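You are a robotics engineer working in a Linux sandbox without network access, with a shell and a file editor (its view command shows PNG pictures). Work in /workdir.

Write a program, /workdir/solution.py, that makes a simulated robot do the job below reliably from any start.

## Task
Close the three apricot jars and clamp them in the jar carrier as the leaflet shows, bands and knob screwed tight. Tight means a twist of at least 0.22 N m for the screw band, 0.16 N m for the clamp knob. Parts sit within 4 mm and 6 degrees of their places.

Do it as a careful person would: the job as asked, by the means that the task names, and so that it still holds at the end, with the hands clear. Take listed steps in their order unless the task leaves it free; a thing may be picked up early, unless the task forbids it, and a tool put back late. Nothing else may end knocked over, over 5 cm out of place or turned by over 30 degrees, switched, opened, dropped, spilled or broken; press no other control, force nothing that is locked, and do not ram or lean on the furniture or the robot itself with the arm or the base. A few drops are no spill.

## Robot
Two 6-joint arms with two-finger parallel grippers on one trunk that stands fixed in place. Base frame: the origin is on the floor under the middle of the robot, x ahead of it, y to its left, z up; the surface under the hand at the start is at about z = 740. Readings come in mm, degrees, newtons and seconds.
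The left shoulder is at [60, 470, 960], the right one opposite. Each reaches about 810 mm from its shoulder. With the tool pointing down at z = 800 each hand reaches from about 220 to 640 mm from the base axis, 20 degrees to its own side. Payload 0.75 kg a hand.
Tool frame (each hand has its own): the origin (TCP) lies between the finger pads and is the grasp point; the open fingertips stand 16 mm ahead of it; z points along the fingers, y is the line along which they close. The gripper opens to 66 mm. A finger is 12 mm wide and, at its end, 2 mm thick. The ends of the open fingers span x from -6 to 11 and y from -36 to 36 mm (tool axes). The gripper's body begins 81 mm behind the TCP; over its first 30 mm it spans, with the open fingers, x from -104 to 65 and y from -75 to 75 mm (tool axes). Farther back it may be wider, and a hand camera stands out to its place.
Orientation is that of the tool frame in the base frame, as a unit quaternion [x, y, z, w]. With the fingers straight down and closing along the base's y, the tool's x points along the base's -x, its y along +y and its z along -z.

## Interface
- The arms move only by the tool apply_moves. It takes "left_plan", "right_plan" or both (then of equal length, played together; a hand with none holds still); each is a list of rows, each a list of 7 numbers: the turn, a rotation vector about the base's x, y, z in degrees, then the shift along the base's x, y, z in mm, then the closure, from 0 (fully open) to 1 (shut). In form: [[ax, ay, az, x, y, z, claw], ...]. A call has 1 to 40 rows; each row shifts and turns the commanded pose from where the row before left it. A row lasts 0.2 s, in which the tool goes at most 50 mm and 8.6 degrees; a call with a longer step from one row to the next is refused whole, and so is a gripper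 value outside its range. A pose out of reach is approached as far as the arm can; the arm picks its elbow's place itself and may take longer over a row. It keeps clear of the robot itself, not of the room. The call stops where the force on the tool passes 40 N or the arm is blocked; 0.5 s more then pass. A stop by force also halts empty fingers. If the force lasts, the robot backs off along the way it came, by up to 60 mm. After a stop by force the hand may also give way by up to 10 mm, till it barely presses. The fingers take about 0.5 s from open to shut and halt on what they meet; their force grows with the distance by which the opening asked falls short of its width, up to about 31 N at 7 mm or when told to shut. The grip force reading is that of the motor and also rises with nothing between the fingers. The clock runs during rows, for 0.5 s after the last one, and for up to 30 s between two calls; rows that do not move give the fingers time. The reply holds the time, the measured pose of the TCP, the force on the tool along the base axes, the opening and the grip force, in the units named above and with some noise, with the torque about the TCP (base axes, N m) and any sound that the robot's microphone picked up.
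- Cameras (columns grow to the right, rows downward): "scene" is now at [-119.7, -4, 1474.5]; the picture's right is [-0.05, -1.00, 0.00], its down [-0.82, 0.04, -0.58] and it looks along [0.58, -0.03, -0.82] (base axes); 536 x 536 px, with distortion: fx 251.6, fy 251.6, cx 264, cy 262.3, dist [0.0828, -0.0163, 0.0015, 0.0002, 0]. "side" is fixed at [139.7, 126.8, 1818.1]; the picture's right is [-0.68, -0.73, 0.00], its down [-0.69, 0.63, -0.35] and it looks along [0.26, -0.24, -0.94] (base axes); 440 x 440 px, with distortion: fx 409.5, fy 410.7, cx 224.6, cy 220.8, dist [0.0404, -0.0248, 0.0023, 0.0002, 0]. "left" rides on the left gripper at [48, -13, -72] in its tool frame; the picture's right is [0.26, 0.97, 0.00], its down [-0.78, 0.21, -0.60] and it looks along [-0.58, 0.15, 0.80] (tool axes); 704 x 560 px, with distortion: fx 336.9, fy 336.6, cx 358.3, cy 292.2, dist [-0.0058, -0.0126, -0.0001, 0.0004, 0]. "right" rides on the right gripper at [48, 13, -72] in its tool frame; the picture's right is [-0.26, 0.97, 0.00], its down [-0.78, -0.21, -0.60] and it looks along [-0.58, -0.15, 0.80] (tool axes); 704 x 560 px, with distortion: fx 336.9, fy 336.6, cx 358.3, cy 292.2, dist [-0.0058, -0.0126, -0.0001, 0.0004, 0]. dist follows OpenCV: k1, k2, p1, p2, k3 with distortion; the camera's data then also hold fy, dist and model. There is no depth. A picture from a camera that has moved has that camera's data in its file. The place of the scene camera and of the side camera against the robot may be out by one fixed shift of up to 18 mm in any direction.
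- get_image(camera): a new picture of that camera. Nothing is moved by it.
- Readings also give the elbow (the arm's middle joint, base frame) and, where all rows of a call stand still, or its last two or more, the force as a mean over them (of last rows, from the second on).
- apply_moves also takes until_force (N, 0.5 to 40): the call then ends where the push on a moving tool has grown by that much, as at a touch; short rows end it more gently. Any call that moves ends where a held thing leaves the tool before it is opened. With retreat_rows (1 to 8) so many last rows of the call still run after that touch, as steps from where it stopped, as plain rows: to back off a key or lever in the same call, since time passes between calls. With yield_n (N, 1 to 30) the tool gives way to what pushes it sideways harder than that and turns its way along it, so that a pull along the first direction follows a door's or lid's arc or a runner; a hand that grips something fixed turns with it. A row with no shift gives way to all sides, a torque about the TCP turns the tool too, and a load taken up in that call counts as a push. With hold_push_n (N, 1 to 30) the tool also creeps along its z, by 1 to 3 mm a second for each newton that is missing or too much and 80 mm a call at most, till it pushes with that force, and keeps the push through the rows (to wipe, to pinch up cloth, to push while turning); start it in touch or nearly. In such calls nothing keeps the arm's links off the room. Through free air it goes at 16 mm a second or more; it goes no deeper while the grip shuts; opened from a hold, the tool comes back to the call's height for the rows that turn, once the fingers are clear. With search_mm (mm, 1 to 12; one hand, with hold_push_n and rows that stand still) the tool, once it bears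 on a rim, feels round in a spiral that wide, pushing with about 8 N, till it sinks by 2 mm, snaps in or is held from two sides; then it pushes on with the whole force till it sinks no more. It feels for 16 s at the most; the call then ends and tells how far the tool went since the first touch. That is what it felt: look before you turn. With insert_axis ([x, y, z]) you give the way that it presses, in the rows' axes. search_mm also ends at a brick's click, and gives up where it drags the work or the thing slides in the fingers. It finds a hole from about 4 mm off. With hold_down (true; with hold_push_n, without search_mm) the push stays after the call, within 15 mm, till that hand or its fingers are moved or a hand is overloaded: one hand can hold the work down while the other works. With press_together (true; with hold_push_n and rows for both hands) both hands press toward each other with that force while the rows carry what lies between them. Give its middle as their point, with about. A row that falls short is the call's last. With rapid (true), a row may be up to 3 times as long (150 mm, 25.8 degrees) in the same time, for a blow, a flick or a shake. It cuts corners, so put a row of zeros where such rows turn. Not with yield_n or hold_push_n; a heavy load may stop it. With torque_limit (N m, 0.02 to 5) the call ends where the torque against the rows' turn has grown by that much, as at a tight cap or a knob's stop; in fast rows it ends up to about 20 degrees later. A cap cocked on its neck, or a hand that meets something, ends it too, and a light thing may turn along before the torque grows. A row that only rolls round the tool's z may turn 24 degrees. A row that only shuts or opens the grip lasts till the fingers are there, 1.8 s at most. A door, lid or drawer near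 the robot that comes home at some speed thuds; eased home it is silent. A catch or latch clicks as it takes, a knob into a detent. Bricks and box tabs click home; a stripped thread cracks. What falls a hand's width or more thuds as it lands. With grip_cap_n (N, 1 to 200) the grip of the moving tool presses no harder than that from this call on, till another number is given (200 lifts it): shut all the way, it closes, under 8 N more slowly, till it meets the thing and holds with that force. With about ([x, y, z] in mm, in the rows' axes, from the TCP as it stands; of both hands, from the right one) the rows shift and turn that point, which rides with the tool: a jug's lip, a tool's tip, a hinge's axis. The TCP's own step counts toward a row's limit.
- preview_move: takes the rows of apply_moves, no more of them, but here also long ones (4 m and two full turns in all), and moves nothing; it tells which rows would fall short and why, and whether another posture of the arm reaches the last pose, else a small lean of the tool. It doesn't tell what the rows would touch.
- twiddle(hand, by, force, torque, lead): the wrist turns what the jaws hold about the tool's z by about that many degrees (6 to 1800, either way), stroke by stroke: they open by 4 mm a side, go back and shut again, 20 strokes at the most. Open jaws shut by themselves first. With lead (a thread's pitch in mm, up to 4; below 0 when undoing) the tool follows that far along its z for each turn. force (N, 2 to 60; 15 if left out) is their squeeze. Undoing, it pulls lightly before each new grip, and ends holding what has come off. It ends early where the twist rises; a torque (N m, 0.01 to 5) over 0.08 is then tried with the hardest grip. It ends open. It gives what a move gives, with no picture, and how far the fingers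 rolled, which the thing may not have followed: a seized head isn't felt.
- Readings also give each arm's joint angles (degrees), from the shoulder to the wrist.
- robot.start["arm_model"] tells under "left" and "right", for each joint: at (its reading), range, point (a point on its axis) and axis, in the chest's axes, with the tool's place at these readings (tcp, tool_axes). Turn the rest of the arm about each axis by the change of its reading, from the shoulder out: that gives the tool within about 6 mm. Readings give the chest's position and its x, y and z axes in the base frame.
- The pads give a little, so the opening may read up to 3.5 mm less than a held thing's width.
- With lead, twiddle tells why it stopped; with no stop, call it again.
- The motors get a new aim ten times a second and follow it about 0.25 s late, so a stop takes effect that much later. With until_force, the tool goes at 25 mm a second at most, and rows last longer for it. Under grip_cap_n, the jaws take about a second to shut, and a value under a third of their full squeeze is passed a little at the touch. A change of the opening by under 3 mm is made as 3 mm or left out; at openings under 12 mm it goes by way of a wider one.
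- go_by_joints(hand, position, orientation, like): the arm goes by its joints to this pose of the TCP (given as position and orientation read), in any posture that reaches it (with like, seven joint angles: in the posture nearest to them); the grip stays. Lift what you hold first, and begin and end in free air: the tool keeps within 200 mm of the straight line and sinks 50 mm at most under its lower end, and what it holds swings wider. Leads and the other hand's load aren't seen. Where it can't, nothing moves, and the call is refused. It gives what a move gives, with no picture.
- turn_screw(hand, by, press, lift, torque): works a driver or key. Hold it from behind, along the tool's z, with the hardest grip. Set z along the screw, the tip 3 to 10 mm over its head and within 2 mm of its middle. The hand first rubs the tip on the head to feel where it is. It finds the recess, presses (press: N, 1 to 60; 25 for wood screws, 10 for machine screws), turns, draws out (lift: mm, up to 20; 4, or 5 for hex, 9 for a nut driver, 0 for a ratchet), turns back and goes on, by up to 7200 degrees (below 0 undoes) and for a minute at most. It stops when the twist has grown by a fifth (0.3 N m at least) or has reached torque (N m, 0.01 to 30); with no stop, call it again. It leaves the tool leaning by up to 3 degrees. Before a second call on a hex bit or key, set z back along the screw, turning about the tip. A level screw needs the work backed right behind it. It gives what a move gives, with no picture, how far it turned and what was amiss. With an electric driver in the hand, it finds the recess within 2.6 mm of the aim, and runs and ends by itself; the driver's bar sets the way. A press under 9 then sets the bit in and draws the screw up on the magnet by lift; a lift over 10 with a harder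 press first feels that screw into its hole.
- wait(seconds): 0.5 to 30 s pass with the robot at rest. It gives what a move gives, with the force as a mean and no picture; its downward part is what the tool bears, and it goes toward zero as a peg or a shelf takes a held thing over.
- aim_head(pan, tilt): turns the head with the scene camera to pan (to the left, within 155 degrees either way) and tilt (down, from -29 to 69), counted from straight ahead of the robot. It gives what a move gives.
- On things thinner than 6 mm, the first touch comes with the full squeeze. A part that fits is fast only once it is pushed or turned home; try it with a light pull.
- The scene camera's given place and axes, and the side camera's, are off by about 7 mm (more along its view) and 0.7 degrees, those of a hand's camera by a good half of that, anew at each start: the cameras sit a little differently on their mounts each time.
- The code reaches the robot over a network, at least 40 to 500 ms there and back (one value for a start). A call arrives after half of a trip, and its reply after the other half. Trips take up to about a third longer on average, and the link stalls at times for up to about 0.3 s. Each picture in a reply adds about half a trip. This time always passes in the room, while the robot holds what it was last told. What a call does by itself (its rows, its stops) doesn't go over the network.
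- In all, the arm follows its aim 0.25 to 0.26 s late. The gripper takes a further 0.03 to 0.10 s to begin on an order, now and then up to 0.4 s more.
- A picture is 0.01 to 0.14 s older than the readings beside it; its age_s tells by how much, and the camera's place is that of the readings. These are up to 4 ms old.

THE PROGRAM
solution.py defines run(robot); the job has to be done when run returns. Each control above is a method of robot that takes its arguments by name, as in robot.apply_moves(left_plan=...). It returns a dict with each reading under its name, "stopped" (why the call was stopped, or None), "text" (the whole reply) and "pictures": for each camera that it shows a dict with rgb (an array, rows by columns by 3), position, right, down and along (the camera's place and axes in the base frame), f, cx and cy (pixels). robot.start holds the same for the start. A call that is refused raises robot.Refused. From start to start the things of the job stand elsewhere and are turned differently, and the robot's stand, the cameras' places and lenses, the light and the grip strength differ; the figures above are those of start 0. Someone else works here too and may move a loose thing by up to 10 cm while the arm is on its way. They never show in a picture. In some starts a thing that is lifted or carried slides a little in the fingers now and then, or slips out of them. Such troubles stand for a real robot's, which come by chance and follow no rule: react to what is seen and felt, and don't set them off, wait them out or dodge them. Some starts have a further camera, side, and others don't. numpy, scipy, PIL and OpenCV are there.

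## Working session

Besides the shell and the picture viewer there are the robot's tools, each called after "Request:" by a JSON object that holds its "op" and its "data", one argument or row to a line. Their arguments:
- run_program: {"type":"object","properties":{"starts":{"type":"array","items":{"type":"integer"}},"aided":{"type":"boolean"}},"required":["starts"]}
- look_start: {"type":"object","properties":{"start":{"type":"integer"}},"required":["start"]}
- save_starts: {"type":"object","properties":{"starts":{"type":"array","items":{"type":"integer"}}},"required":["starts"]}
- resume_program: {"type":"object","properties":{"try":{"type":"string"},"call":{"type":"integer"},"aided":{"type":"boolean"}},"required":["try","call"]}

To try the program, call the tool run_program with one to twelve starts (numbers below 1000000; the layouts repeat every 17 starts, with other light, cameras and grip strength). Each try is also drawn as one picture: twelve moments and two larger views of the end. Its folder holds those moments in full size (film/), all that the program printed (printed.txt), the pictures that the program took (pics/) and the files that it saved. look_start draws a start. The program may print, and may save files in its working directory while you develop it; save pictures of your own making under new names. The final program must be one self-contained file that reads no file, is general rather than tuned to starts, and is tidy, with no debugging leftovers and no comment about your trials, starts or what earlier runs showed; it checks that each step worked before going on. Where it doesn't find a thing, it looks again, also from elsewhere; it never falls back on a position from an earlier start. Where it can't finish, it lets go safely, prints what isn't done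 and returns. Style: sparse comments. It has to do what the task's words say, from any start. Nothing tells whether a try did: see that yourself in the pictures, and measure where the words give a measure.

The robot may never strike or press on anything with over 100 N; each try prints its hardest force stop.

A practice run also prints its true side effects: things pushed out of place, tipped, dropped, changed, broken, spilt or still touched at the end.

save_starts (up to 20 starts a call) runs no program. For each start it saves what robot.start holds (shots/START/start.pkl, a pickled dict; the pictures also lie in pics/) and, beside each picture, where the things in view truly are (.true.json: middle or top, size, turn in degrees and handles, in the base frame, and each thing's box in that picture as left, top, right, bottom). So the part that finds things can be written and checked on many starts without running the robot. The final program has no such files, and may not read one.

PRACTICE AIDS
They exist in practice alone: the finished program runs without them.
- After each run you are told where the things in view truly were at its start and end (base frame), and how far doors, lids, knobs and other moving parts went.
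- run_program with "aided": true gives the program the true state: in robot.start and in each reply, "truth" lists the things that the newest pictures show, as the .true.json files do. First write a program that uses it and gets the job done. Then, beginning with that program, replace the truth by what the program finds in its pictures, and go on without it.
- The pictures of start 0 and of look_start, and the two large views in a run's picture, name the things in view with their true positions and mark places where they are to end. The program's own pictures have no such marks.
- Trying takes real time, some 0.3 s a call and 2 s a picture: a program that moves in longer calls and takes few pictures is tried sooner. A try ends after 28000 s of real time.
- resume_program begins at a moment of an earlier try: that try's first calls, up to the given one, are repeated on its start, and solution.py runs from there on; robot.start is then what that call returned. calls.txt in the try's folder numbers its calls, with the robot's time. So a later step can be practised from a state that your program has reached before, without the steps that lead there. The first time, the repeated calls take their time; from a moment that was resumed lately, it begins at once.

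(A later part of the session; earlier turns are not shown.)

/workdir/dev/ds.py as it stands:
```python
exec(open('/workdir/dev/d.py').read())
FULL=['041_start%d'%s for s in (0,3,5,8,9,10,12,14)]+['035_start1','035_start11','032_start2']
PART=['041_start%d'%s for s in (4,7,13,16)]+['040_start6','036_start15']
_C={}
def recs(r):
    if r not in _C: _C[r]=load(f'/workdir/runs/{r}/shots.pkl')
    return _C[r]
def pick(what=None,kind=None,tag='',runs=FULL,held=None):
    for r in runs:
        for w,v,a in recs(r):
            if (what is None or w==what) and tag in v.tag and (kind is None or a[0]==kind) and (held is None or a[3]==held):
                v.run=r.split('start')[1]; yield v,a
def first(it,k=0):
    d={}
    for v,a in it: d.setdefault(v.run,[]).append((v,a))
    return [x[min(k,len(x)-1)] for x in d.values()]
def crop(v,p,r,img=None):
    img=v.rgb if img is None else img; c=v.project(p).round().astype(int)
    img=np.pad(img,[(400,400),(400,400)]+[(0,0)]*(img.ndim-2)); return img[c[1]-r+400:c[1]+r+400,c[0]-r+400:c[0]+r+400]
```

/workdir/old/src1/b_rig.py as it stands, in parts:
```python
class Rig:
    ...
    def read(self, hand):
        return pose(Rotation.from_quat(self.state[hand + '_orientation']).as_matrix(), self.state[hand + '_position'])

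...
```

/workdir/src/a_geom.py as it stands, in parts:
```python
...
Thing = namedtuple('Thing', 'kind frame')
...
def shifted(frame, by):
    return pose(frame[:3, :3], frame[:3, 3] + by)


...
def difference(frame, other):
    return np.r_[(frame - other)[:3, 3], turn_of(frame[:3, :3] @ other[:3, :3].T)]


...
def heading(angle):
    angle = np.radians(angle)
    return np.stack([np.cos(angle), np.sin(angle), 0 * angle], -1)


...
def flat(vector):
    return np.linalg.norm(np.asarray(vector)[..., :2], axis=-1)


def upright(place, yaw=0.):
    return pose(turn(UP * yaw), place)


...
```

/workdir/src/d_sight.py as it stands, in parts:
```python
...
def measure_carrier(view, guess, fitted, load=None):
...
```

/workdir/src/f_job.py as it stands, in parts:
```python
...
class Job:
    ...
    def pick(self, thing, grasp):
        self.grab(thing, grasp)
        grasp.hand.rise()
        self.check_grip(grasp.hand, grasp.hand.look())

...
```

```bash
cd /workdir; cat src/f_job.py
```

```text
STATION = np.array([304., 0, TABLE])    # both arms reach all wells here
HOLDS = (('left', -115), ('left', -98), ('right', 98))    # for each well, the hand that holds its jar and its heading
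KEEP_FREE = [(STATION, 103)] + [(STATION + well - back * heading(way), 30)
                                for well, (_, way) in zip(WELLS, HOLDS) for back in (90, 125, 160)]
SURVEY = [(240, 505, -5, 0), (440, 485, 10, -5), (550, 430, -45, 10), (535, 230, -50, 15),
          (360, 315, 15, -5), (400, 195, -20, -5), (255, 90, -10, 0)]    # x, y, yaw, lean of the left hand

# How far over its seat a part comes to rest when it is set on, and how much higher it first meets the rim.
RESTS = {'jar': (0, 16), 'lid': (0, 6), 'band': (6, 11), 'star': (0, 24), 'knob': (6.5, 1.5)}
FEELS = [np.zeros(3), *(1.5 * heading(np.array([0., 180, 60, 240, 120, 300]))), *(3 * heading(np.arange(0., 360, 45)))]
Thread = namedtuple('Thread', 'pitch stroke most needed aim')
THREADS = {'band': Thread(4, 112, 1100, .22, .35), 'knob': Thread(1.25, 272, 3000, .16, .29)}

# Spreads of a guess: sideways and up in mm, tilt in degrees.
ON_TABLE, IN_HAND, IN_PLACE = (5, 2.5, 0), (3, 3, 3), (2.5, 2.5, 2)


class Job:
    def __init__(self, robot):
        self.link = Link(robot)
        self.hands = {side: Hand(self.link, side) for side in HANDS}
        self.things = []       # what stands on the table, apart from the carrier
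        self.carrier = None    # its frame, with x toward the first well
        self.fitted = []       # (kind, well)
        self.sightings = []
        self.holder = None
        self.surveys = 0

    # Looking

    def use(self, hand):
        for other in self.hands.values():
            if other is not hand and other is not self.holder:
                other.park()
        return hand

    def survey(self):
        """Views of the whole table, each time from somewhat other places."""
        views, sway = [], heading(137. * self.surveys) * (self.surveys > 0)
        self.surveys += 1
        for hand in self.hands.values():
            side = np.sign(self.use(hand).arm.shoulder[1])
            hand.grip(66)
            for x, y, yaw, lean in SURVEY:
                plain, swayed = (pose(downward(side * yaw + 15 * part[0], lean), [x, side * y, TABLE + 330] + 20 * part) for part in (0 * sway, sway))
                hand.travel(swayed if hand.arm.reaches(swayed) else plain)
                views.append(hand.look())
        return views

    def assembly(self):
        return [Thing('carrier', self.carrier)] + [Thing(kind, self.seat(kind, well)) for kind, well in self.fitted]

    def note(self, view, hidden=()):
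        """Adds what the view shows to what is known."""
        for thing in spot([view], [*self.assembly(), *hidden]):
            self.things = [other for other in self.things if not overlap(other, thing)] + [thing]

    def take_stock(self):
        views = self.survey()
        self.place_carrier(find_carrier(views, self.fitted, yaw_of(self.carrier) if self.fitted else 0))
        if not self.sightings:
            self.calibrate()
        self.things, counted = [], [kind for kind, _ in self.fitted]
        for thing in spot([self.hands[view.side].placed(view) for view in views], self.assembly()):
            counted.append(thing.kind.split()[-1])
            if counted.count(counted[-1]) <= SHAPES[thing.kind].count:
                self.things.append(thing)

    def place_carrier(self, frame):
        if frame is None:
            raise Trouble('the carrier is not where it was')
        near = yaw_of(self.carrier) if self.fitted else 0
        self.carrier = upright([*frame[:2, 3], TABLE], near + wrap(yaw_of(frame) - near, 120))

    def calibrate(self):
        """Both hands look at the dots in the wells from many sides."""
        group, middle = [], self.carrier[:3, 3]
        for hand in self.hands.values():
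            self.use(hand).rise()
            for goal in viewpoints(hand.arm, middle):
                hand.move(goal)
                view = hand.look()
                if found := match_dots(view, middle):
                    group.append((view, *found))
        if len(group) < 5:
            raise Trouble('the wells of the carrier were not seen')
        arms = {side: hand.arm for side, hand in self.hands.items()}
        self.place_carrier(calibrate(arms, self.sightings + [group]))
        self.sightings.append(group)

    def seat(self, kind, well):
        return self.carrier @ seat_of(kind, well)

    def yaw_over(self, hand, well):
        """Over a well, the fingers stand clear of the post."""
        straight = bearing(self.carrier[:3, 3] - hand.arm.shoulder)
        return straight if well is None else straight + wrap(yaw_of(self.carrier) + 120 * well - straight, 180)

    def inspect(self, hand, well):
        """A view from over the well or the post, which also brings the carrier's pose up to date."""
        self.use(hand).grip(66)
        foot = self.seat('jar', well)[:3, 3]
        hand.travel(pose(downward(self.yaw_over(hand, well)), [*foot[:2], carry_height()]))
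        view = hand.look()
        self.place_carrier(measure_carrier(view, self.carrier, self.fitted))
        return view

    def check_grip(self, hand, view):
        kind, grip = hand.load
        frame = measure(view, kind, view.tool @ grip, IN_HAND) if kind != 'carrier' else view.tool @ grip
        if frame is None or abs(hand.width - SHAPES[kind].width) > 3.5:
            raise Trouble(f'the {kind} is not held as it should be')
        hand.load = Thing(kind, np.linalg.inv(view.tool) @ frame)
        return hand.load.frame

    # Handling things on the table

    def around(self, thing):
        """All that stands in the way of a hand that goes for the thing."""
        others = [other for other in self.things if thing.kind != other.kind or gap(other.frame, thing.frame) > 25]
        return others + self.assembly() * (thing.kind != 'carrier')

    def plan(self, thing, hands=None):
        hands = hands or self.hands.values()
        grasp = best_grasp(hands, thing, self.around(thing))
        if grasp.room < 3 and grasp.blocker is not None and any(grasp.blocker is other for other in self.things):
            blocker = grasp.blocker
            way = [(thing.frame[:3, 3] - back * heading(grasp.yaw), 80) for back in (0, 80, 160)]
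            self.shift(blocker, best_grasp(self.hands.values(), blocker, self.around(blocker)), way)
            grasp = best_grasp(hands, thing, self.around(thing))
        return grasp

    def grab(self, thing, grasp):
        kind, shape, hand = thing.kind, SHAPES[thing.kind], self.use(grasp.hand)
        hover = hover_pose(kind, grasp_pose(kind, thing.frame[:3, 3], grasp.yaw, grasp.lean))
        hand.grip(shape.opening)
        hand.travel(hand.highest(hover, carry_height()))
        self.note(hand.look())
        points = gripper(shape.opening)
        if clearance(apply(hover, points), self.around(thing))[0] < 2:
            raise Trouble(f'there is no room over the {kind}')
        hand.move(hover, speed=20.)
        view = hand.look()
        frame = measure_carrier(view, thing.frame, self.fitted) if kind == 'carrier' else measure(view, kind, thing.frame, ON_TABLE)
        if frame is None:
            raise Trouble(f'the {kind} is not where it was')
        goal = grasp_pose(kind, frame[:3, 3], grasp.yaw, grasp.lean)
        if clearance(apply(goal, points), self.around(thing))[0] < 0:
            raise Trouble(f'there is no room around the {kind}')
        self.seize(hand, kind, frame, goal)
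        self.things = [other for other in self.things if gap(other.frame, frame) > 25]

    def pick(self, thing, grasp):
        self.grab(thing, grasp)
        grasp.hand.rise()
        self.check_grip(grasp.hand, grasp.hand.look())

    def seize(self, hand, kind, frame, goal):
        shape, opening = SHAPES[kind], hand.width
        above = shifted(goal, UP * (shape.height - shape.grip + 23))
        hand.move(above, speed=12.)
        hand.settle(above, 1.2, 2.5, 1.5)
        hand.move(goal, speed=6.)
        hand.settle(goal, 1., 1.2, 1.)
        grip = np.linalg.inv(hand.tool) @ frame
        if abs(hand.grip() - shape.width) > 3:
            hand.release(opening)
            raise Trouble(f'the fingers missed the {kind}')
        grip[1, 3] = 0
        hand.load = Thing(kind, grip)

    def set_down(self, hand, foot, yaw, lean):
        hand.travel(holding_pose(hand.load.frame, foot + 22 * UP, yaw, lean))
        return self.stand(hand, foot, yaw, lean)

    def stand(self, hand, foot, yaw, lean):
        kind, grip = hand.load.kind, self.check_grip(hand, hand.look())
        goal = holding_pose(grip, foot - 3 * UP, yaw, lean)
        above = shifted(goal, UP * (20 if kind == 'carrier' else 12))
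        hand.move(above, speed=8.)
        hand.settle(above, 1.5, 3, 1.)
        if hand.lower(goal) > (25 if kind == 'carrier' else 9):
            raise Trouble(f'something is under the {kind}')
        frame = upright([*(hand.tool @ grip)[:2, 3], TABLE], yaw_of(hand.tool @ grip))
        hand.release(SHAPES[kind].opening)
        hand.rise()
        return frame

    def put_aside(self, hand, avoid=()):
        """Sets the load down on a free spot; a fallen jar is stood up, or turned so that this can be done next."""
        if hand.load.kind == 'fallen jar' and 0 < lean_of(hand.load.frame @ LYING) < 78:
            hand.load = Thing('jar', hand.load.frame @ LYING)
        kind, grip = hand.load
        swing, lean = 40 * (kind == 'fallen jar'), lean_of(grip)
        for _ in range(3):
            foot = free_spot(hand, Thing(kind, hand.tool @ grip), swing, lean, self.things + self.assembly(), [*KEEP_FREE, *avoid])
            yaw = bearing(foot - hand.arm.shoulder) + swing
            hand.travel(hand.highest(holding_pose(grip, foot + 25 * heading(yaw), yaw, lean), carry_height(kind)))
            view = hand.look()
            self.note(view, [Thing(kind, view.tool @ grip)])
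            if not in_zones(foot, SHAPES[kind].radius + 12, [(other.frame[:3, 3], SHAPES[other.kind].radius) for other in self.things]):
                self.things.append(Thing(kind, self.set_down(hand, foot, yaw, lean)))
                return self.things[-1]
        raise Trouble(f'there is no room to set the {kind} down')

    def shift(self, thing, grasp, avoid=()):
        self.pick(thing, grasp)
        return self.put_aside(grasp.hand, avoid)

    def clear(self, zones):
        while found := [thing for thing in self.things if in_zones(thing.frame[:3, 3], SHAPES[thing.kind].radius, zones)]:
            thing = max(found, key=lambda thing: SHAPES[thing.kind].height)
            self.shift(thing, self.plan(thing), zones)

    def fetch(self, kind):
        """The handiest thing of a kind, brought to where a hand can take it from straight above."""
        found = [thing for thing in self.things if thing.kind.endswith(kind)]
        if not found:
            raise Trouble(f'no {kind} was found')
        thing = min(found, key=lambda thing: min(flat(thing.frame[:3, 3] - hand.arm.shoulder) for hand in self.hands.values()))
        for _ in range(4):
            grasp = self.plan(thing)
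            if thing.kind == kind and not grasp.lean:
                return thing, grasp
            thing = self.shift(thing, grasp)
            if thing.kind == kind:
                return thing, best_grasp([grasp.hand], thing, self.around(thing), [0])
        raise Trouble(f'the {kind} could not be stood up')

    def carry_carrier(self):
        """Far out, the carrier is too heavy for the arm, which first draws it in over the table."""
        place, carrier = self.carrier[:3, 3], Thing('carrier', self.carrier)
        hand = min(self.hands.values(), key=lambda hand: flat(place - hand.arm.shoulder))
        slide = heading(bearing(hand.arm.shoulder - place)) * max(flat(place - hand.arm.shoulder) - 590, 0)
        self.clear([KEEP_FREE[0], (place + slide / 2, 98), (place + slide, 98)])
        grasp = self.plan(carrier, [hand])
        self.grab(carrier, grasp)
        hand.move(shifted(hand.tool, slide + 5 * UP), speed=8.)
        self.place_carrier(self.set_down(hand, STATION, bearing(STATION - hand.arm.shoulder), grasp.lean))
        return hand

    def turn_carrier(self):
        self.clear(KEEP_FREE[:1])
        carrier = Thing('carrier', self.carrier)
        grasp = best_grasp(self.hands.values(), carrier, self.around(carrier), [0])
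        hand, straight = grasp.hand, bearing(STATION - grasp.hand.arm.shoulder)
        self.grab(carrier, grasp._replace(yaw=straight))
        yaw = straight - yaw_of(self.carrier)
        hand.move(shifted(hand.tool, 35 * UP), holding_pose(hand.load.frame, STATION + 30 * UP, yaw), speed=8.)
        self.place_carrier(self.stand(hand, STATION, yaw, 0))
        return hand

    def station_carrier(self):
        """Brings the carrier to where both hands reach its wells, with one well straight ahead."""
        for _ in range(5):
            slack, off = 2 if self.fitted else 1, flat(self.carrier[:3, 3] - STATION)
            if off < 6 * slack and abs(yaw_of(self.carrier)) < 5 * slack:
                return
            self.inspect(self.carry_carrier() if off > 20 else self.turn_carrier(), None)
        raise Trouble('the carrier could not be brought within reach of both hands')

    # Putting together

    def is_seated(self, frame, kind, well, over=0):
        seat = shifted(self.seat(kind, well), UP * over)
        if frame is None or gap(frame, seat) > 3.5 or abs(frame[2, 3] - seat[2, 3]) > 3.2 or tilt_of(frame) > 5:
            return False
        return kind != 'star' or abs(wrap(yaw_of(frame) - yaw_of(seat), 120)) < 3

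    def find_in_carrier(self, view, kind, well, over=0):
        return measure(view, kind, shifted(self.seat(kind, well), UP * over), IN_PLACE)

    def target(self, view, kind, well):
        """Where the foot of the part comes to rest."""
        foot = self.seat(kind, well)[:3, 3] + UP * RESTS[kind][0]
        if kind == 'band':
            lid = self.find_in_carrier(view, 'lid', well)
            if not self.is_seated(lid, 'lid', well):
                raise Trouble('a lid is not on its jar')
            foot[:2] = lid[:2, 3]
        return foot

    def offer(self, hand, well, foot):
        """Brings the part in the hand over its place; gives the tool's pose with the part set on."""
        kind, grip = hand.load
        yaw = self.yaw_over(hand, well)
        for height in (45, 8):
            if kind == 'star':
                yaw += wrap(yaw_of(self.carrier) - yaw_of(holding_pose(grip, foot, yaw) @ grip), 120)
            goal = holding_pose(grip, foot + UP * (RESTS[kind][1] + height), yaw)
            if height > 10:
                hand.travel(hand.highest(goal, carry_height(kind)))
                if measure_carrier(hand.look(), self.carrier, self.fitted, hand.load) is None:
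                    raise Trouble('the carrier is not where it was')
            hand.move(goal, speed=12.)
            grip = self.check_grip(hand, hand.look())
        if kind == 'star':
            yaw += wrap(yaw_of(self.carrier) - yaw_of(holding_pose(grip, foot, yaw) @ grip), 120)
        return holding_pose(grip, foot, yaw + (kind == 'knob') * THREADS['knob'].stroke / 2)

    def set_on(self, hand, goal):
        kind = hand.load.kind
        depth = RESTS[kind][1]
        for offset in FEELS:
            aim = shifted(goal, offset)
            hand.settle(shifted(aim, UP * (depth + 4)))
            height = hand.lower(aim)
            for _ in range(3):
                if kind != 'lid' and 2.5 < height < depth + 3:
                    hand.wiggle()
                    height = hand.lower(aim)
            if height < (depth + 2 if kind == 'lid' else 3.5) and (kind != 'knob' or self.start_thread(hand)):
                return
        raise Trouble(f'the {kind} did not go on')

    def put_on(self, hand, well, foot):
        kind = hand.load.kind
        self.set_on(hand, self.offer(hand, well, foot))
        hand.release(SHAPES[kind].width + 12)
        self.fitted.append((kind, well))
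        hand.rise()

    def take_off(self, hand, kind, well, frame):
        hand.grip(SHAPES[kind].width + 12)
        self.seize(hand, kind, frame, grasp_pose(kind, frame[:3, 3], self.yaw_over(hand, well), 0))
        self.fitted.pop()
        hand.rise()

    def fit(self, kind, well=None):
        self.station_carrier()
        hand = self.hands['left']
        if (kind, well) not in self.fitted:
            thing, grasp = self.fetch(kind)
            hand = grasp.hand
            foot = self.target(self.inspect(hand, well), kind, well)
            self.pick(thing, grasp)
            self.put_on(hand, well, foot)
        for tries in range(3):
            frame = self.find_in_carrier(self.inspect(hand, well), kind, well, RESTS[kind][0])
            log('sits', kind, None if frame is None else difference(frame, self.seat(kind, well)))
            if self.is_seated(frame, kind, well, RESTS[kind][0]):
                return
            if frame is None:
                self.fitted.pop()
            if frame is None or kind == 'knob' or tries == 2:
                raise Trouble(f'the {kind} does not sit in its place')
            self.take_off(hand, kind, well, frame)
            self.put_on(hand, well, self.seat(kind, well)[:3, 3] + UP * RESTS[kind][0])

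    def hold_jar(self, well):
        side, way = HOLDS[well]
        hand, forward = self.use(self.hands[side]), heading(way + yaw_of(self.carrier))
        goal = pose(downward(bearing(forward), 84), self.seat('jar', well)[:3, 3] + 57 * UP - 6 * forward)
        hand.grip(66)
        hand.park()
        hand.jump(shifted(goal, 140 * UP - 70 * forward), 60 * np.sign(hand.arm.shoulder[1]) * np.eye(6)[3])
        self.holder = hand
        hand.move(shifted(goal, 15 * UP - 70 * forward), shifted(goal, -45 * forward), speed=15.)
        hand.settle(shifted(goal, -45 * forward), 1, 2, 1.5)
        hand.move(goal, speed=8.)
        hand.settle(goal, 1, 2, 1.5)
        if abs(hand.grip() - SHAPES['jar'].width) > 3:
            raise Trouble('the fingers missed the jar')
        hand.send([hand.bearing_down(0)])
        return self.hands[HANDS[1 - HANDS.index(side)]]

    def free_jar(self):
        hand, self.holder = self.holder, None
        hand.release(66)
        back = shifted(hand.tool, -70 * heading(bearing(hand.tool[:3, 2])))
        hand.move(shifted(back, 15 * UP), raised(back, TABLE + 215), speed=15.)
        hand.park()

    def stroke(self, hand, thread, running):
        """Turns clockwise under a light push; tells how far, and the twist beyond that of the free thread."""
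        first = hand.angles[5]
        try:
            hand.roll(thread.stroke, hand.bearing_down(3), step=7.5, torque_limit=.18)
            doubt = 0
        except Stopped:
            doubt = 9
        twist, log_ = hand.twist - np.median(running), []
        for count in range(22):
            log_.append(round(twist, 2))
            if count and twist >= thread.aim or twist < .14 and count >= doubt:
                break
            hand.roll(max(1.2, -twist / STIFFNESS[5]) if twist < thread.aim else 0, hand.command, rest=2)
            twist = hand.twist - np.median(running)
        if twist < .14:
            running.append(hand.twist)
        log('stroke', round(hand.angles[5] - first), *log_)
        return hand.angles[5] - first, twist

    def start_thread(self, hand):
        """Turns the knob and tries it with a light pull."""
        done, _ = self.stroke(hand, THREADS['knob'], [.05])
        height = hand.tool[2, 3]
        hand.send([hand.bearing_down(-4)], rest=2)
        rise = hand.tool[2, 3] - height
        log('pull', done, rise)
        if rise < 2.2:
            return True
        hand.move(shifted(hand.tool, 5 * UP), speed=8.)
        hand.roll(-done, hand.command)
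        return False

    def tighten(self, kind, well=None):
        self.station_carrier()
        self.clear(KEEP_FREE)
        shape, thread = SHAPES[kind], THREADS[kind]
        held = 1 if well is None else well
        self.inspect(self.hands[HOLDS[held][0]], None)
        hand = self.hold_jar(held)
        frame = self.find_in_carrier(self.inspect(hand, well), kind, well, 4)
        if frame is None:
            raise Trouble(f'the {kind} is not in its place')
        middle = self.yaw_over(hand, well)
        goal = grasp_pose(kind, frame[:3, 3], middle + thread.stroke / 2, 0)
        opening, running, turned, twist = shape.width + 10, [.05], 0, 0
        hand.travel(shifted(goal, 28 * UP))
        hand.settle(shifted(goal, 28 * UP), 1, 2, 1)
        while twist < thread.needed + .04:
            if turned > thread.most:
                raise Trouble(f'the {kind} does not get tight')
            hand.settle(goal, .8, 1.5, 1)
            if abs(hand.grip() - shape.width) > 3:
                raise Trouble(f'the fingers missed the {kind}')
            done, twist = self.stroke(hand, thread, running)
            hand.release(opening)
            turned += done
            if twist < thread.needed + .04:
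                hand.roll(-done, hand.bearing_down(0))
                goal[2, 3] = max(goal[2, 3] - thread.pitch * done / 360, TABLE + SEAT[kind] + shape.grip)
        hand.rise()
        hand.park()
        self.free_jar()
        if not self.is_seated(self.find_in_carrier(self.inspect(hand, well), kind, well), kind, well):
            raise Trouble(f'the {kind} is tight but not down in its place')

    def let_go(self):
        for hand in self.hands.values():
            if hand is not self.holder and not hand.parked:
                if hand.load and abs(hand.width - SHAPES[hand.load.kind].width) < 5:
                    if hand.load.kind == 'carrier':
                        self.place_carrier(self.set_down(hand, STATION, bearing(STATION - hand.arm.shoulder), lean_of(hand.load.frame)))
                    else:
                        self.put_aside(hand)
                hand.release(hand.width + 12)
                hand.park()
        if self.holder:
            self.free_jar()

    def prepare(self):
        if self.carrier is None:
            self.take_stock()
        self.station_carrier()
        self.calibrate()

    def steps(self):
        yield 'setting up the carrier', self.prepare, ()
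        for kind in ('jar', 'lid', 'band'):
            for well in range(3):
                yield f'setting on {kind} {well + 1}', self.fit, (kind, well)
        for well in range(3):
            yield f'tightening band {well + 1}', self.tighten, ('band', well)
        yield 'setting on the star', self.fit, ('star',)
        yield 'setting on the knob', self.fit, ('knob',)
        yield 'tightening the knob', self.tighten, ('knob',)


def run(robot):
    job = Job(robot)
    steps, failures, lost = list(job.steps()), 0, False
    while steps and failures < 4:
        name, step, arguments = steps[0]
        try:
            if lost:
                job.let_go()
                job.take_stock()
            mark(job, name)
            step(*arguments)
            steps, failures, lost = steps[1:], 0, False
        except Trouble as trouble:
            print(f'{name}: {trouble}')
            log(f'TROUBLE {name}: {trouble}')
            failures, lost = failures + 1, True
    for _ in range(3):
        try:
            job.let_go()
            break
        except Trouble as trouble:
            print(f'letting go: {trouble}')
    print('Not done: ' + ', '.join(name for name, _, _ in steps) if steps else 'The jars are closed and clamped.')
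```

```bash
cd /workdir; cat dev/d.py dev/vv.py; time python dev/jv.py lid band knob star
```

```text
import pickle,json,glob,sys,time
for f in ('a_geom','b_rig','c_dots','d_sight','e_plan'): exec(open(f'/workdir/src/{f}.py').read())
np.set_printoptions(precision=1, suppress=True, linewidth=200)
def V(d): v=View.__new__(View); v.__dict__.update(d); return v
def layout(n):
    T={}
    for f in glob.glob(f'/workdir/shots/{n}/pics/*.true.json'):
        j=json.load(open(f)); j=j if isinstance(j,list) else j['things']
        for t in j: T[(t['name'],tuple(t['centre']))]=t
    return list(T.values())
def as_things(truth):
    out=[]
    for t in truth:
        k=t['name'].split()[-1]
        if k not in SHAPES: continue
        p=np.array(t['centre'],float)-UP*SHAPES[k].height/2; y=t['yaw']+90
        if k=='star': p=p-16.1*heading(y)
        out.append(Thing(k,upright(p,y)))
    return out
def sheet(ims,cols,sc=1,out='/workdir/tmp/m.png',labels=None):
    ims=[cv2.resize(np.ascontiguousarray(i),None,fx=sc,fy=sc,interpolation=cv2.INTER_AREA if sc<1 else cv2.INTER_LINEAR) for i in ims]
    H=max(i.shape[0] for i in ims);W=max(i.shape[1] for i in ims); o=np.zeros(((len(ims)+cols-1)//cols*H,cols*W,3),np.uint8)
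    for k,i in enumerate(ims):
        if i.ndim==2: i=np.dstack([i]*3)
        i=np.ascontiguousarray(np.clip(i,0,255).astype(np.uint8))
        if labels: cv2.putText(i,str(labels[k]),(3,13),0,.45,(255,255,0),1)
        o[k//cols*H:k//cols*H+i.shape[0],k%cols*W:k%cols*W+i.shape[1]]=i
    cv2.imwrite(out,o[...,::-1])
def load(run):
    f=open(glob.glob(f'/workdir/runs/{run:03d}_*/shots.pkl')[0] if isinstance(run,int) else run,'rb'); out=[]; pics={}
    while True:
        try: what,d,args=pickle.load(f)
        except Exception: break
        if 'png' in d: pics[d['n']]=d.pop('png')
        v=Lazy.__new__(Lazy); v.__dict__.update(d); v.png=pics[d['n']]; out.append((what,v,args))
    return out
class Lazy(View):
    def __getattr__(self,k):
        if k!='rgb': raise AttributeError(k)
        self.rgb=cv2.imdecode(self.png,1)[...,::-1].copy(); return self.rgb
def brief(truth,kinds=None,near=None,r=1e9):
    return '; '.join('%s %d,%d y%d t%d z%d'%(t['name'].split()[-1],*t['centre'][:2],t['yaw'],t['tilt'],t['foot_top_z'][0]) for t in truth or [] if (kinds is None or t['name'].split()[-1] in kinds) and (near is None or flat(np.array(t['centre'][:2])-near[:2])<r))
exec(open('/workdir/dev/ds.py').read())
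def draw(v,p,r,s):
    px,n,m,q=v.debug; c=v.project(p).round().astype(int); k=s/(2*r)
    im=cv2.resize(crop(v,p,r),(s,s),interpolation=cv2.INTER_CUBIC); im=(255*(im/255)**.8).astype(np.uint8)
    for a,b,qq in zip(px,m,q):
        u=((a-c+r+.5)*k-.5); cv2.circle(im,tuple((u*16).round().astype(int)),16,(0,255,0) if qq>.3 and abs(b)<1.3 else (255,0,0),-1,cv2.LINE_AA,4)
    return im
lid grab 41 xy [1.3 3.7 7.4] z [-2.1 -1.  -0.2  1.1  3.4] e [89.8 93.2 98.3] [22080 22096  4107]
lid pick 40 xy [0.5 1.7 4.1] z [-0.9 -0.4  0.3  0.8  1.7] e [95.6 96.  98.1] [ 4128 11137 16134]
lid offer 51 xy [0.1 0.5 0.8] z [-0.8 -0.2  0.   0.3  0.7] e [83.1 93.7 97.9] [ 1126 17139  1115]
lid inspect 39 xy [1.  2.  3.2] z [-1.4 -1.2 -0.4  0.2  4.6] e [ 94.1  96.8 100. ] [ 1124 13094 13116]
lid stand 20 xy [0.2 0.6 2.1] z [-0.3 -0.2  0.   0.3  1.3] e [ 97.8  98.  100. ] [16108 11097  4090]
band grab 25 xy [1.2 3.8 5.6] z [-2.  -1.1  0.4  0.9  1.2] e [ 99.2 100.  100. ] [ 4035 17143 15126]
band pick 25 xy [0.6 0.9 1. ] z [-0.4 -0.3  0.1  0.7  1. ] e [ 97.3  98.4 100. ] [17144  2128  1152]
band offer 36 xy [0.1 0.3 0.4] z [-0.3 -0.1  0.   0.2  0.4] e [95.1 96.5 98.9] [13129 15135  2130]
band inspect 54 xy [0.9 1.4 2.3] z [-0.8 -0.5  0.5  2.5  3.9] e [85.3 89.  96.5] [15137 15116 15139]
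band stand 7 xy [0.1 0.1 0.2] z [-0.1 -0.   0.   0.   0. ] e [ 97.8  99.1 100. ] [ 1154 22122 15129]
knob grab 10 xy [1.5 3.8 4. ] z [-1.2 -1.1  0.2  1.1  1.2] e [75.8 77.7 95.1] [15156  1181 22149]
knob pick 10 xy [0.6 1.6 2.2] z [-2.7 -1.1 -0.3  0.2  0.4] e [65.  79.6 90.6] [15157  1182 22150]
knob stand 5 xy [0.9 1.  1. ] z [-0.5 -0.4 -0.1 -0.  -0. ] e [58.2 65.3 82.6] [15159  1184  2165]
knob offer 12 xy [0.2 0.3 0.5] z [-0.2 -0.2 -0.1 -0.   0. ] e [89.1 90.1 93.1] [15166 22159 15165]
knob inspect 18 xy [1.2 1.5 1.8] z [-1.5 -0.9  0.   1.6  3.5] e [87.  90.1 94.3] [15169 15167  2189]
star grab 8 xy [0.9 1.9 2.3] z [-2.9 -2.6 -0.6  0.1  0.7] e [92.9 93.1 96.9] [ 2149 17176 13148]
star pick 8 xy [1.2 1.7 1.7] z [-2.  -1.3  0.4  1.9  2.4] e [92.3 92.8 96.4] [2150 2144 1175]
star offer 14 xy [0.4 0.8 1.6] z [-0.8 -0.3  0.1  0.6  1.8] e [90.6 92.9 96.3] [22145 15153  2157]
star inspect 7 xy [1.1 1.4 1.8] z [-2.4 -2.  -1.4 -0.1 -0.1] e [81.9 82.2 88.2] [ 2158 22147  1179]
star stand 2 xy [0.2 0.3 0.4] z [-0.1 -0.1 -0.1 -0.1 -0.1] e [84.3 85.2 88.8] [ 2146 13145]
real	0m59.599s
user	0m59.606s
sys	0m0.823s
```

```bash
cd /workdir; cat > dev/cv.py <<'E'
exec(open('/workdir/dev/vv.py').read())
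np.set_printoptions(precision=1)
RUNS=sorted(p.split('/')[-2] for p in glob.glob('/workdir/runs/%s_start*/shots.pkl'%sys.argv[1]))
R={};N=[]
rng=np.random.default_rng(0)
for r in RUNS:
    for k,(v,a) in enumerate(pick('carrier',None,'',[r])):
        if k%2: continue
        g,fitted,load=a; load=Thing(*load) if load else None
        f=measure_carrier(v,g,fitted,load); s=v.scores[0]
        d=difference(f,g) if f is not None else np.full(6,np.nan)
        R.setdefault(v.tag.split('/')[-1],[]).append([s*100,flat(d),d[2],d[5],int(r[9:])*1000+v.n])
        if k%6==0:
            measure_carrier(v,shifted(g,heading(rng.uniform(0,360))*rng.uniform(30,70))@upright([0,0,0],rng.uniform(-30,30)),fitted,load); N.append(v.scores[0]*100)
        v.__dict__.pop('rgb')
for k,A in R.items():
    A=np.array(A); print(k,len(A),'e',np.quantile(A[:,0],[0,.05,.5]),'xy',np.nanquantile(A[:,1],[.5,.9,1]),'z',np.nanquantile(A[:,2],[0,.5,1]),'yaw',np.nanquantile(abs(A[:,3]),[.5,1]),A[np.argsort(A[:,0])[:3],4].astype(int))
print('neg',len(N),np.quantile(N,[.5,.9,1]))
E
(time python dev/cv.py 042) 2>&1 | grep -v -e ^user -e ^sys & 
(time python dev/sp.py 042_start1 042_start7 042_start4 042_start11 042_start16 042_start6 042_start27) > tmp/sp.txt 2>&1; wait; cat tmp/sp.txt
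```

```text
Traceback (most recent call last):
  File "/workdir/dev/cv.py", line 7, in <module>
    for k,(v,a) in enumerate(pick('carrier',None,'',[r])):
                   ~~~~~~~~~^^^^^^^^^^^^^^^^^^^^^^^^^^^^^
  File "<string>", line 10, in pick
  File "<string>", line 6, in recs
TypeError: 'NoneType' object is not callable

real	0m3.880s
1 0 11 | 1 14 10 | 7 0 11 | 7 14 11 | 7 28 9 | 7 42 9 | 4 0 11 | 4 14 8 | 11 0 11 | 11 14 7 | 16 0 11 | 16 14 9 | 6 0 11 | 27 0 11 MISS jar [493. 243.] MISS star [553.  77.] EXTRA star [528.  51.] 1.67 EXTRA jar [476. 223.] 0.80 | jar 26 match,n,gap,rival [0.11 0.3  0.61 1.48] [1.  1.5 4.  5. ] [ 0.61  1.54  6.02 20.09] [0.   0.   0.14 0.41]
fallen jar 2 match,n,gap,rival [0.13 0.15 0.21 0.29] [2. 2. 2. 2.] [6.24 6.26 6.32 6.4 ] [0. 0. 0. 0.]
lid 41 match,n,gap,rival [2.   2.84 3.8  5.09] [2. 3. 4. 6.] [ 0.68  1.19  5.83 20.56] [0. 0. 0. 0.]
band 42 match,n,gap,rival [1.   1.43 3.   6.  ] [1. 2. 3. 6.] [ 0.77  1.54  5.69 16.31] [0. 0. 0. 0.]
knob 14 match,n,gap,rival [0.89 1.15 1.89 2.64] [1.  2.3 4.  6. ] [ 2.51  2.88  4.66 19.37] [0. 0. 0. 0.]
star 13 match,n,gap,rival [1.92 2.49 2.99 4.2 ] [2. 3. 3. 5.] [2.37 2.95 5.74 9.69] [0. 0. 0. 0.]

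real	2m17.729s
user	2m16.226s
sys	0m1.992s
```

```bash
cd /workdir; sed -i 's/g,fitted,load=a; load=Thing(\*load) if load else None/g,fitted,ld=a; ld=Thing(*ld) if ld else None/; s/,fitted,load)/,fitted,ld)/g' dev/cv.py; (time python dev/cv.py 042) 2>&1 | grep -v -e ^user -e ^sys; cat runs/042_start27/out.txt | cut -c1-220 | head -30
```

```text
grab 19 e [62.2 63.9 84.9] xy [0.5 1.7 2.9] z [-0.9  0.3  1. ] yaw [0.1 0.5] [15035 13029 22029]
inspect 135 e [72.4 76.5 85.3] xy [0.3 1.1 3.3] z [-0.9  0.3  1.4] yaw [0.1 1.8] [ 2132 15143 15170]
offer 39 e [73.9 76.3 85.7] xy [0.3 0.5 0.6] z [-0.7  0.1  1.5] yaw [0.1 0.4] [11089 15068  1125]
neg 67 [14.8 22.2 26.3]

real	0m25.988s
0 #0 setting up the carrier call 0
58 #14 found [ 494.1 -211.9] -6 [[72.5 71.8 44.6 42.6]]
89 #21 q98 0.78
89 #21 cal [6] [ 470.4 -173.7] -122.2
89 #21 stock b(560,-406) l(695,-162) l(611,-550) l(282,-336) b(677,-362) k(719,-266) j(419,23) s(527,51) j(483,237) b(296,-471) j(377,130)
```

```bash
cd /workdir; cp -r src old/src_043pre; cat dev/lint.py; awk 'length>120 {print FILENAME": "FNR": "length}' src/*.py; cat runs/042_start27/printed.txt | tail -5; ls runs/042_start27 runs/042_start6; tail -3 runs/042_start6/out.txt | cut -c1-200; tail -3 runs/042_start27/calls.txt | cut -c1-200
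```

```text
import ast,builtins,sys,symtable
src=open(sys.argv[1]).read(); top=symtable.symtable(src,'s','exec'); G={s.get_name() for s in top.get_symbols() if s.is_assigned() or s.is_imported()}; used=set()
def walk(t):
    for s in t.get_symbols():
        if s.is_referenced() and (s.is_global() or t is top):
            used.add(s.get_name())
            if s.get_name() not in G and not hasattr(builtins,s.get_name()): print('undefined',s.get_name(),'in',t.get_name())
    for c in t.get_children(): walk(c)
walk(top); print('unused',G-used)
src/a_geom.py: 115: 121
src/a_geom.py: 121: 123
src/b_rig.py: 56: 125
src/d_sight.py: 35: 135
src/d_sight.py: 65: 139
src/d_sight.py: 66: 186
src/d_sight.py: 100: 190
src/d_sight.py: 101: 135
src/d_sight.py: 113: 130
src/d_sight.py: 122: 127
src/d_sight.py: 126: 156
src/d_sight.py: 137: 123
src/d_sight.py: 173: 121
src/d_sight.py: 193: 138
src/d_sight.py: 213: 136
src/d_sight.py: 219: 149
src/d_sight.py: 220: 140
src/d_sight.py: 222: 122
src/d_sight.py: 223: 144
src/d_sight.py: 258: 125
src/d_sight.py: 263: 137
src/d_sight.py: 289: 128
src/d_sight.py: 299: 129
src/d_sight.py: 307: 142
src/d_sight.py: 323: 129
src/d_sight.py: 352: 132
src/d_sight.py: 367: 121
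src/e_plan.py: 88: 123
src/f_job.py: 47: 150
src/f_job.py: 146: 132
src/f_job.py: 198: 131
src/f_job.py: 203: 136
src/f_job.py: 213: 122
src/f_job.py: 222: 127
src/f_job.py: 447: 136
runs/042_start27:
calls.txt
film
film.png
out.txt
pics
printed.txt
shots.pkl
solution.py
state_0.pkl

runs/042_start6:
calls.txt
film
film.png
out.txt
pics
printed.txt
shots.pkl
solution.py
state_0.pkl
43 #14 found [540.    4.1] -26 [[51.7 37.8 36.3 30.7]]
83 #28 q98 0.91
83 #28 cal [13] [561.8  18.9] -145.3
48 100.5 s go_by_joints
49 112.5 s apply_moves
50 116.3 s apply_moves
```

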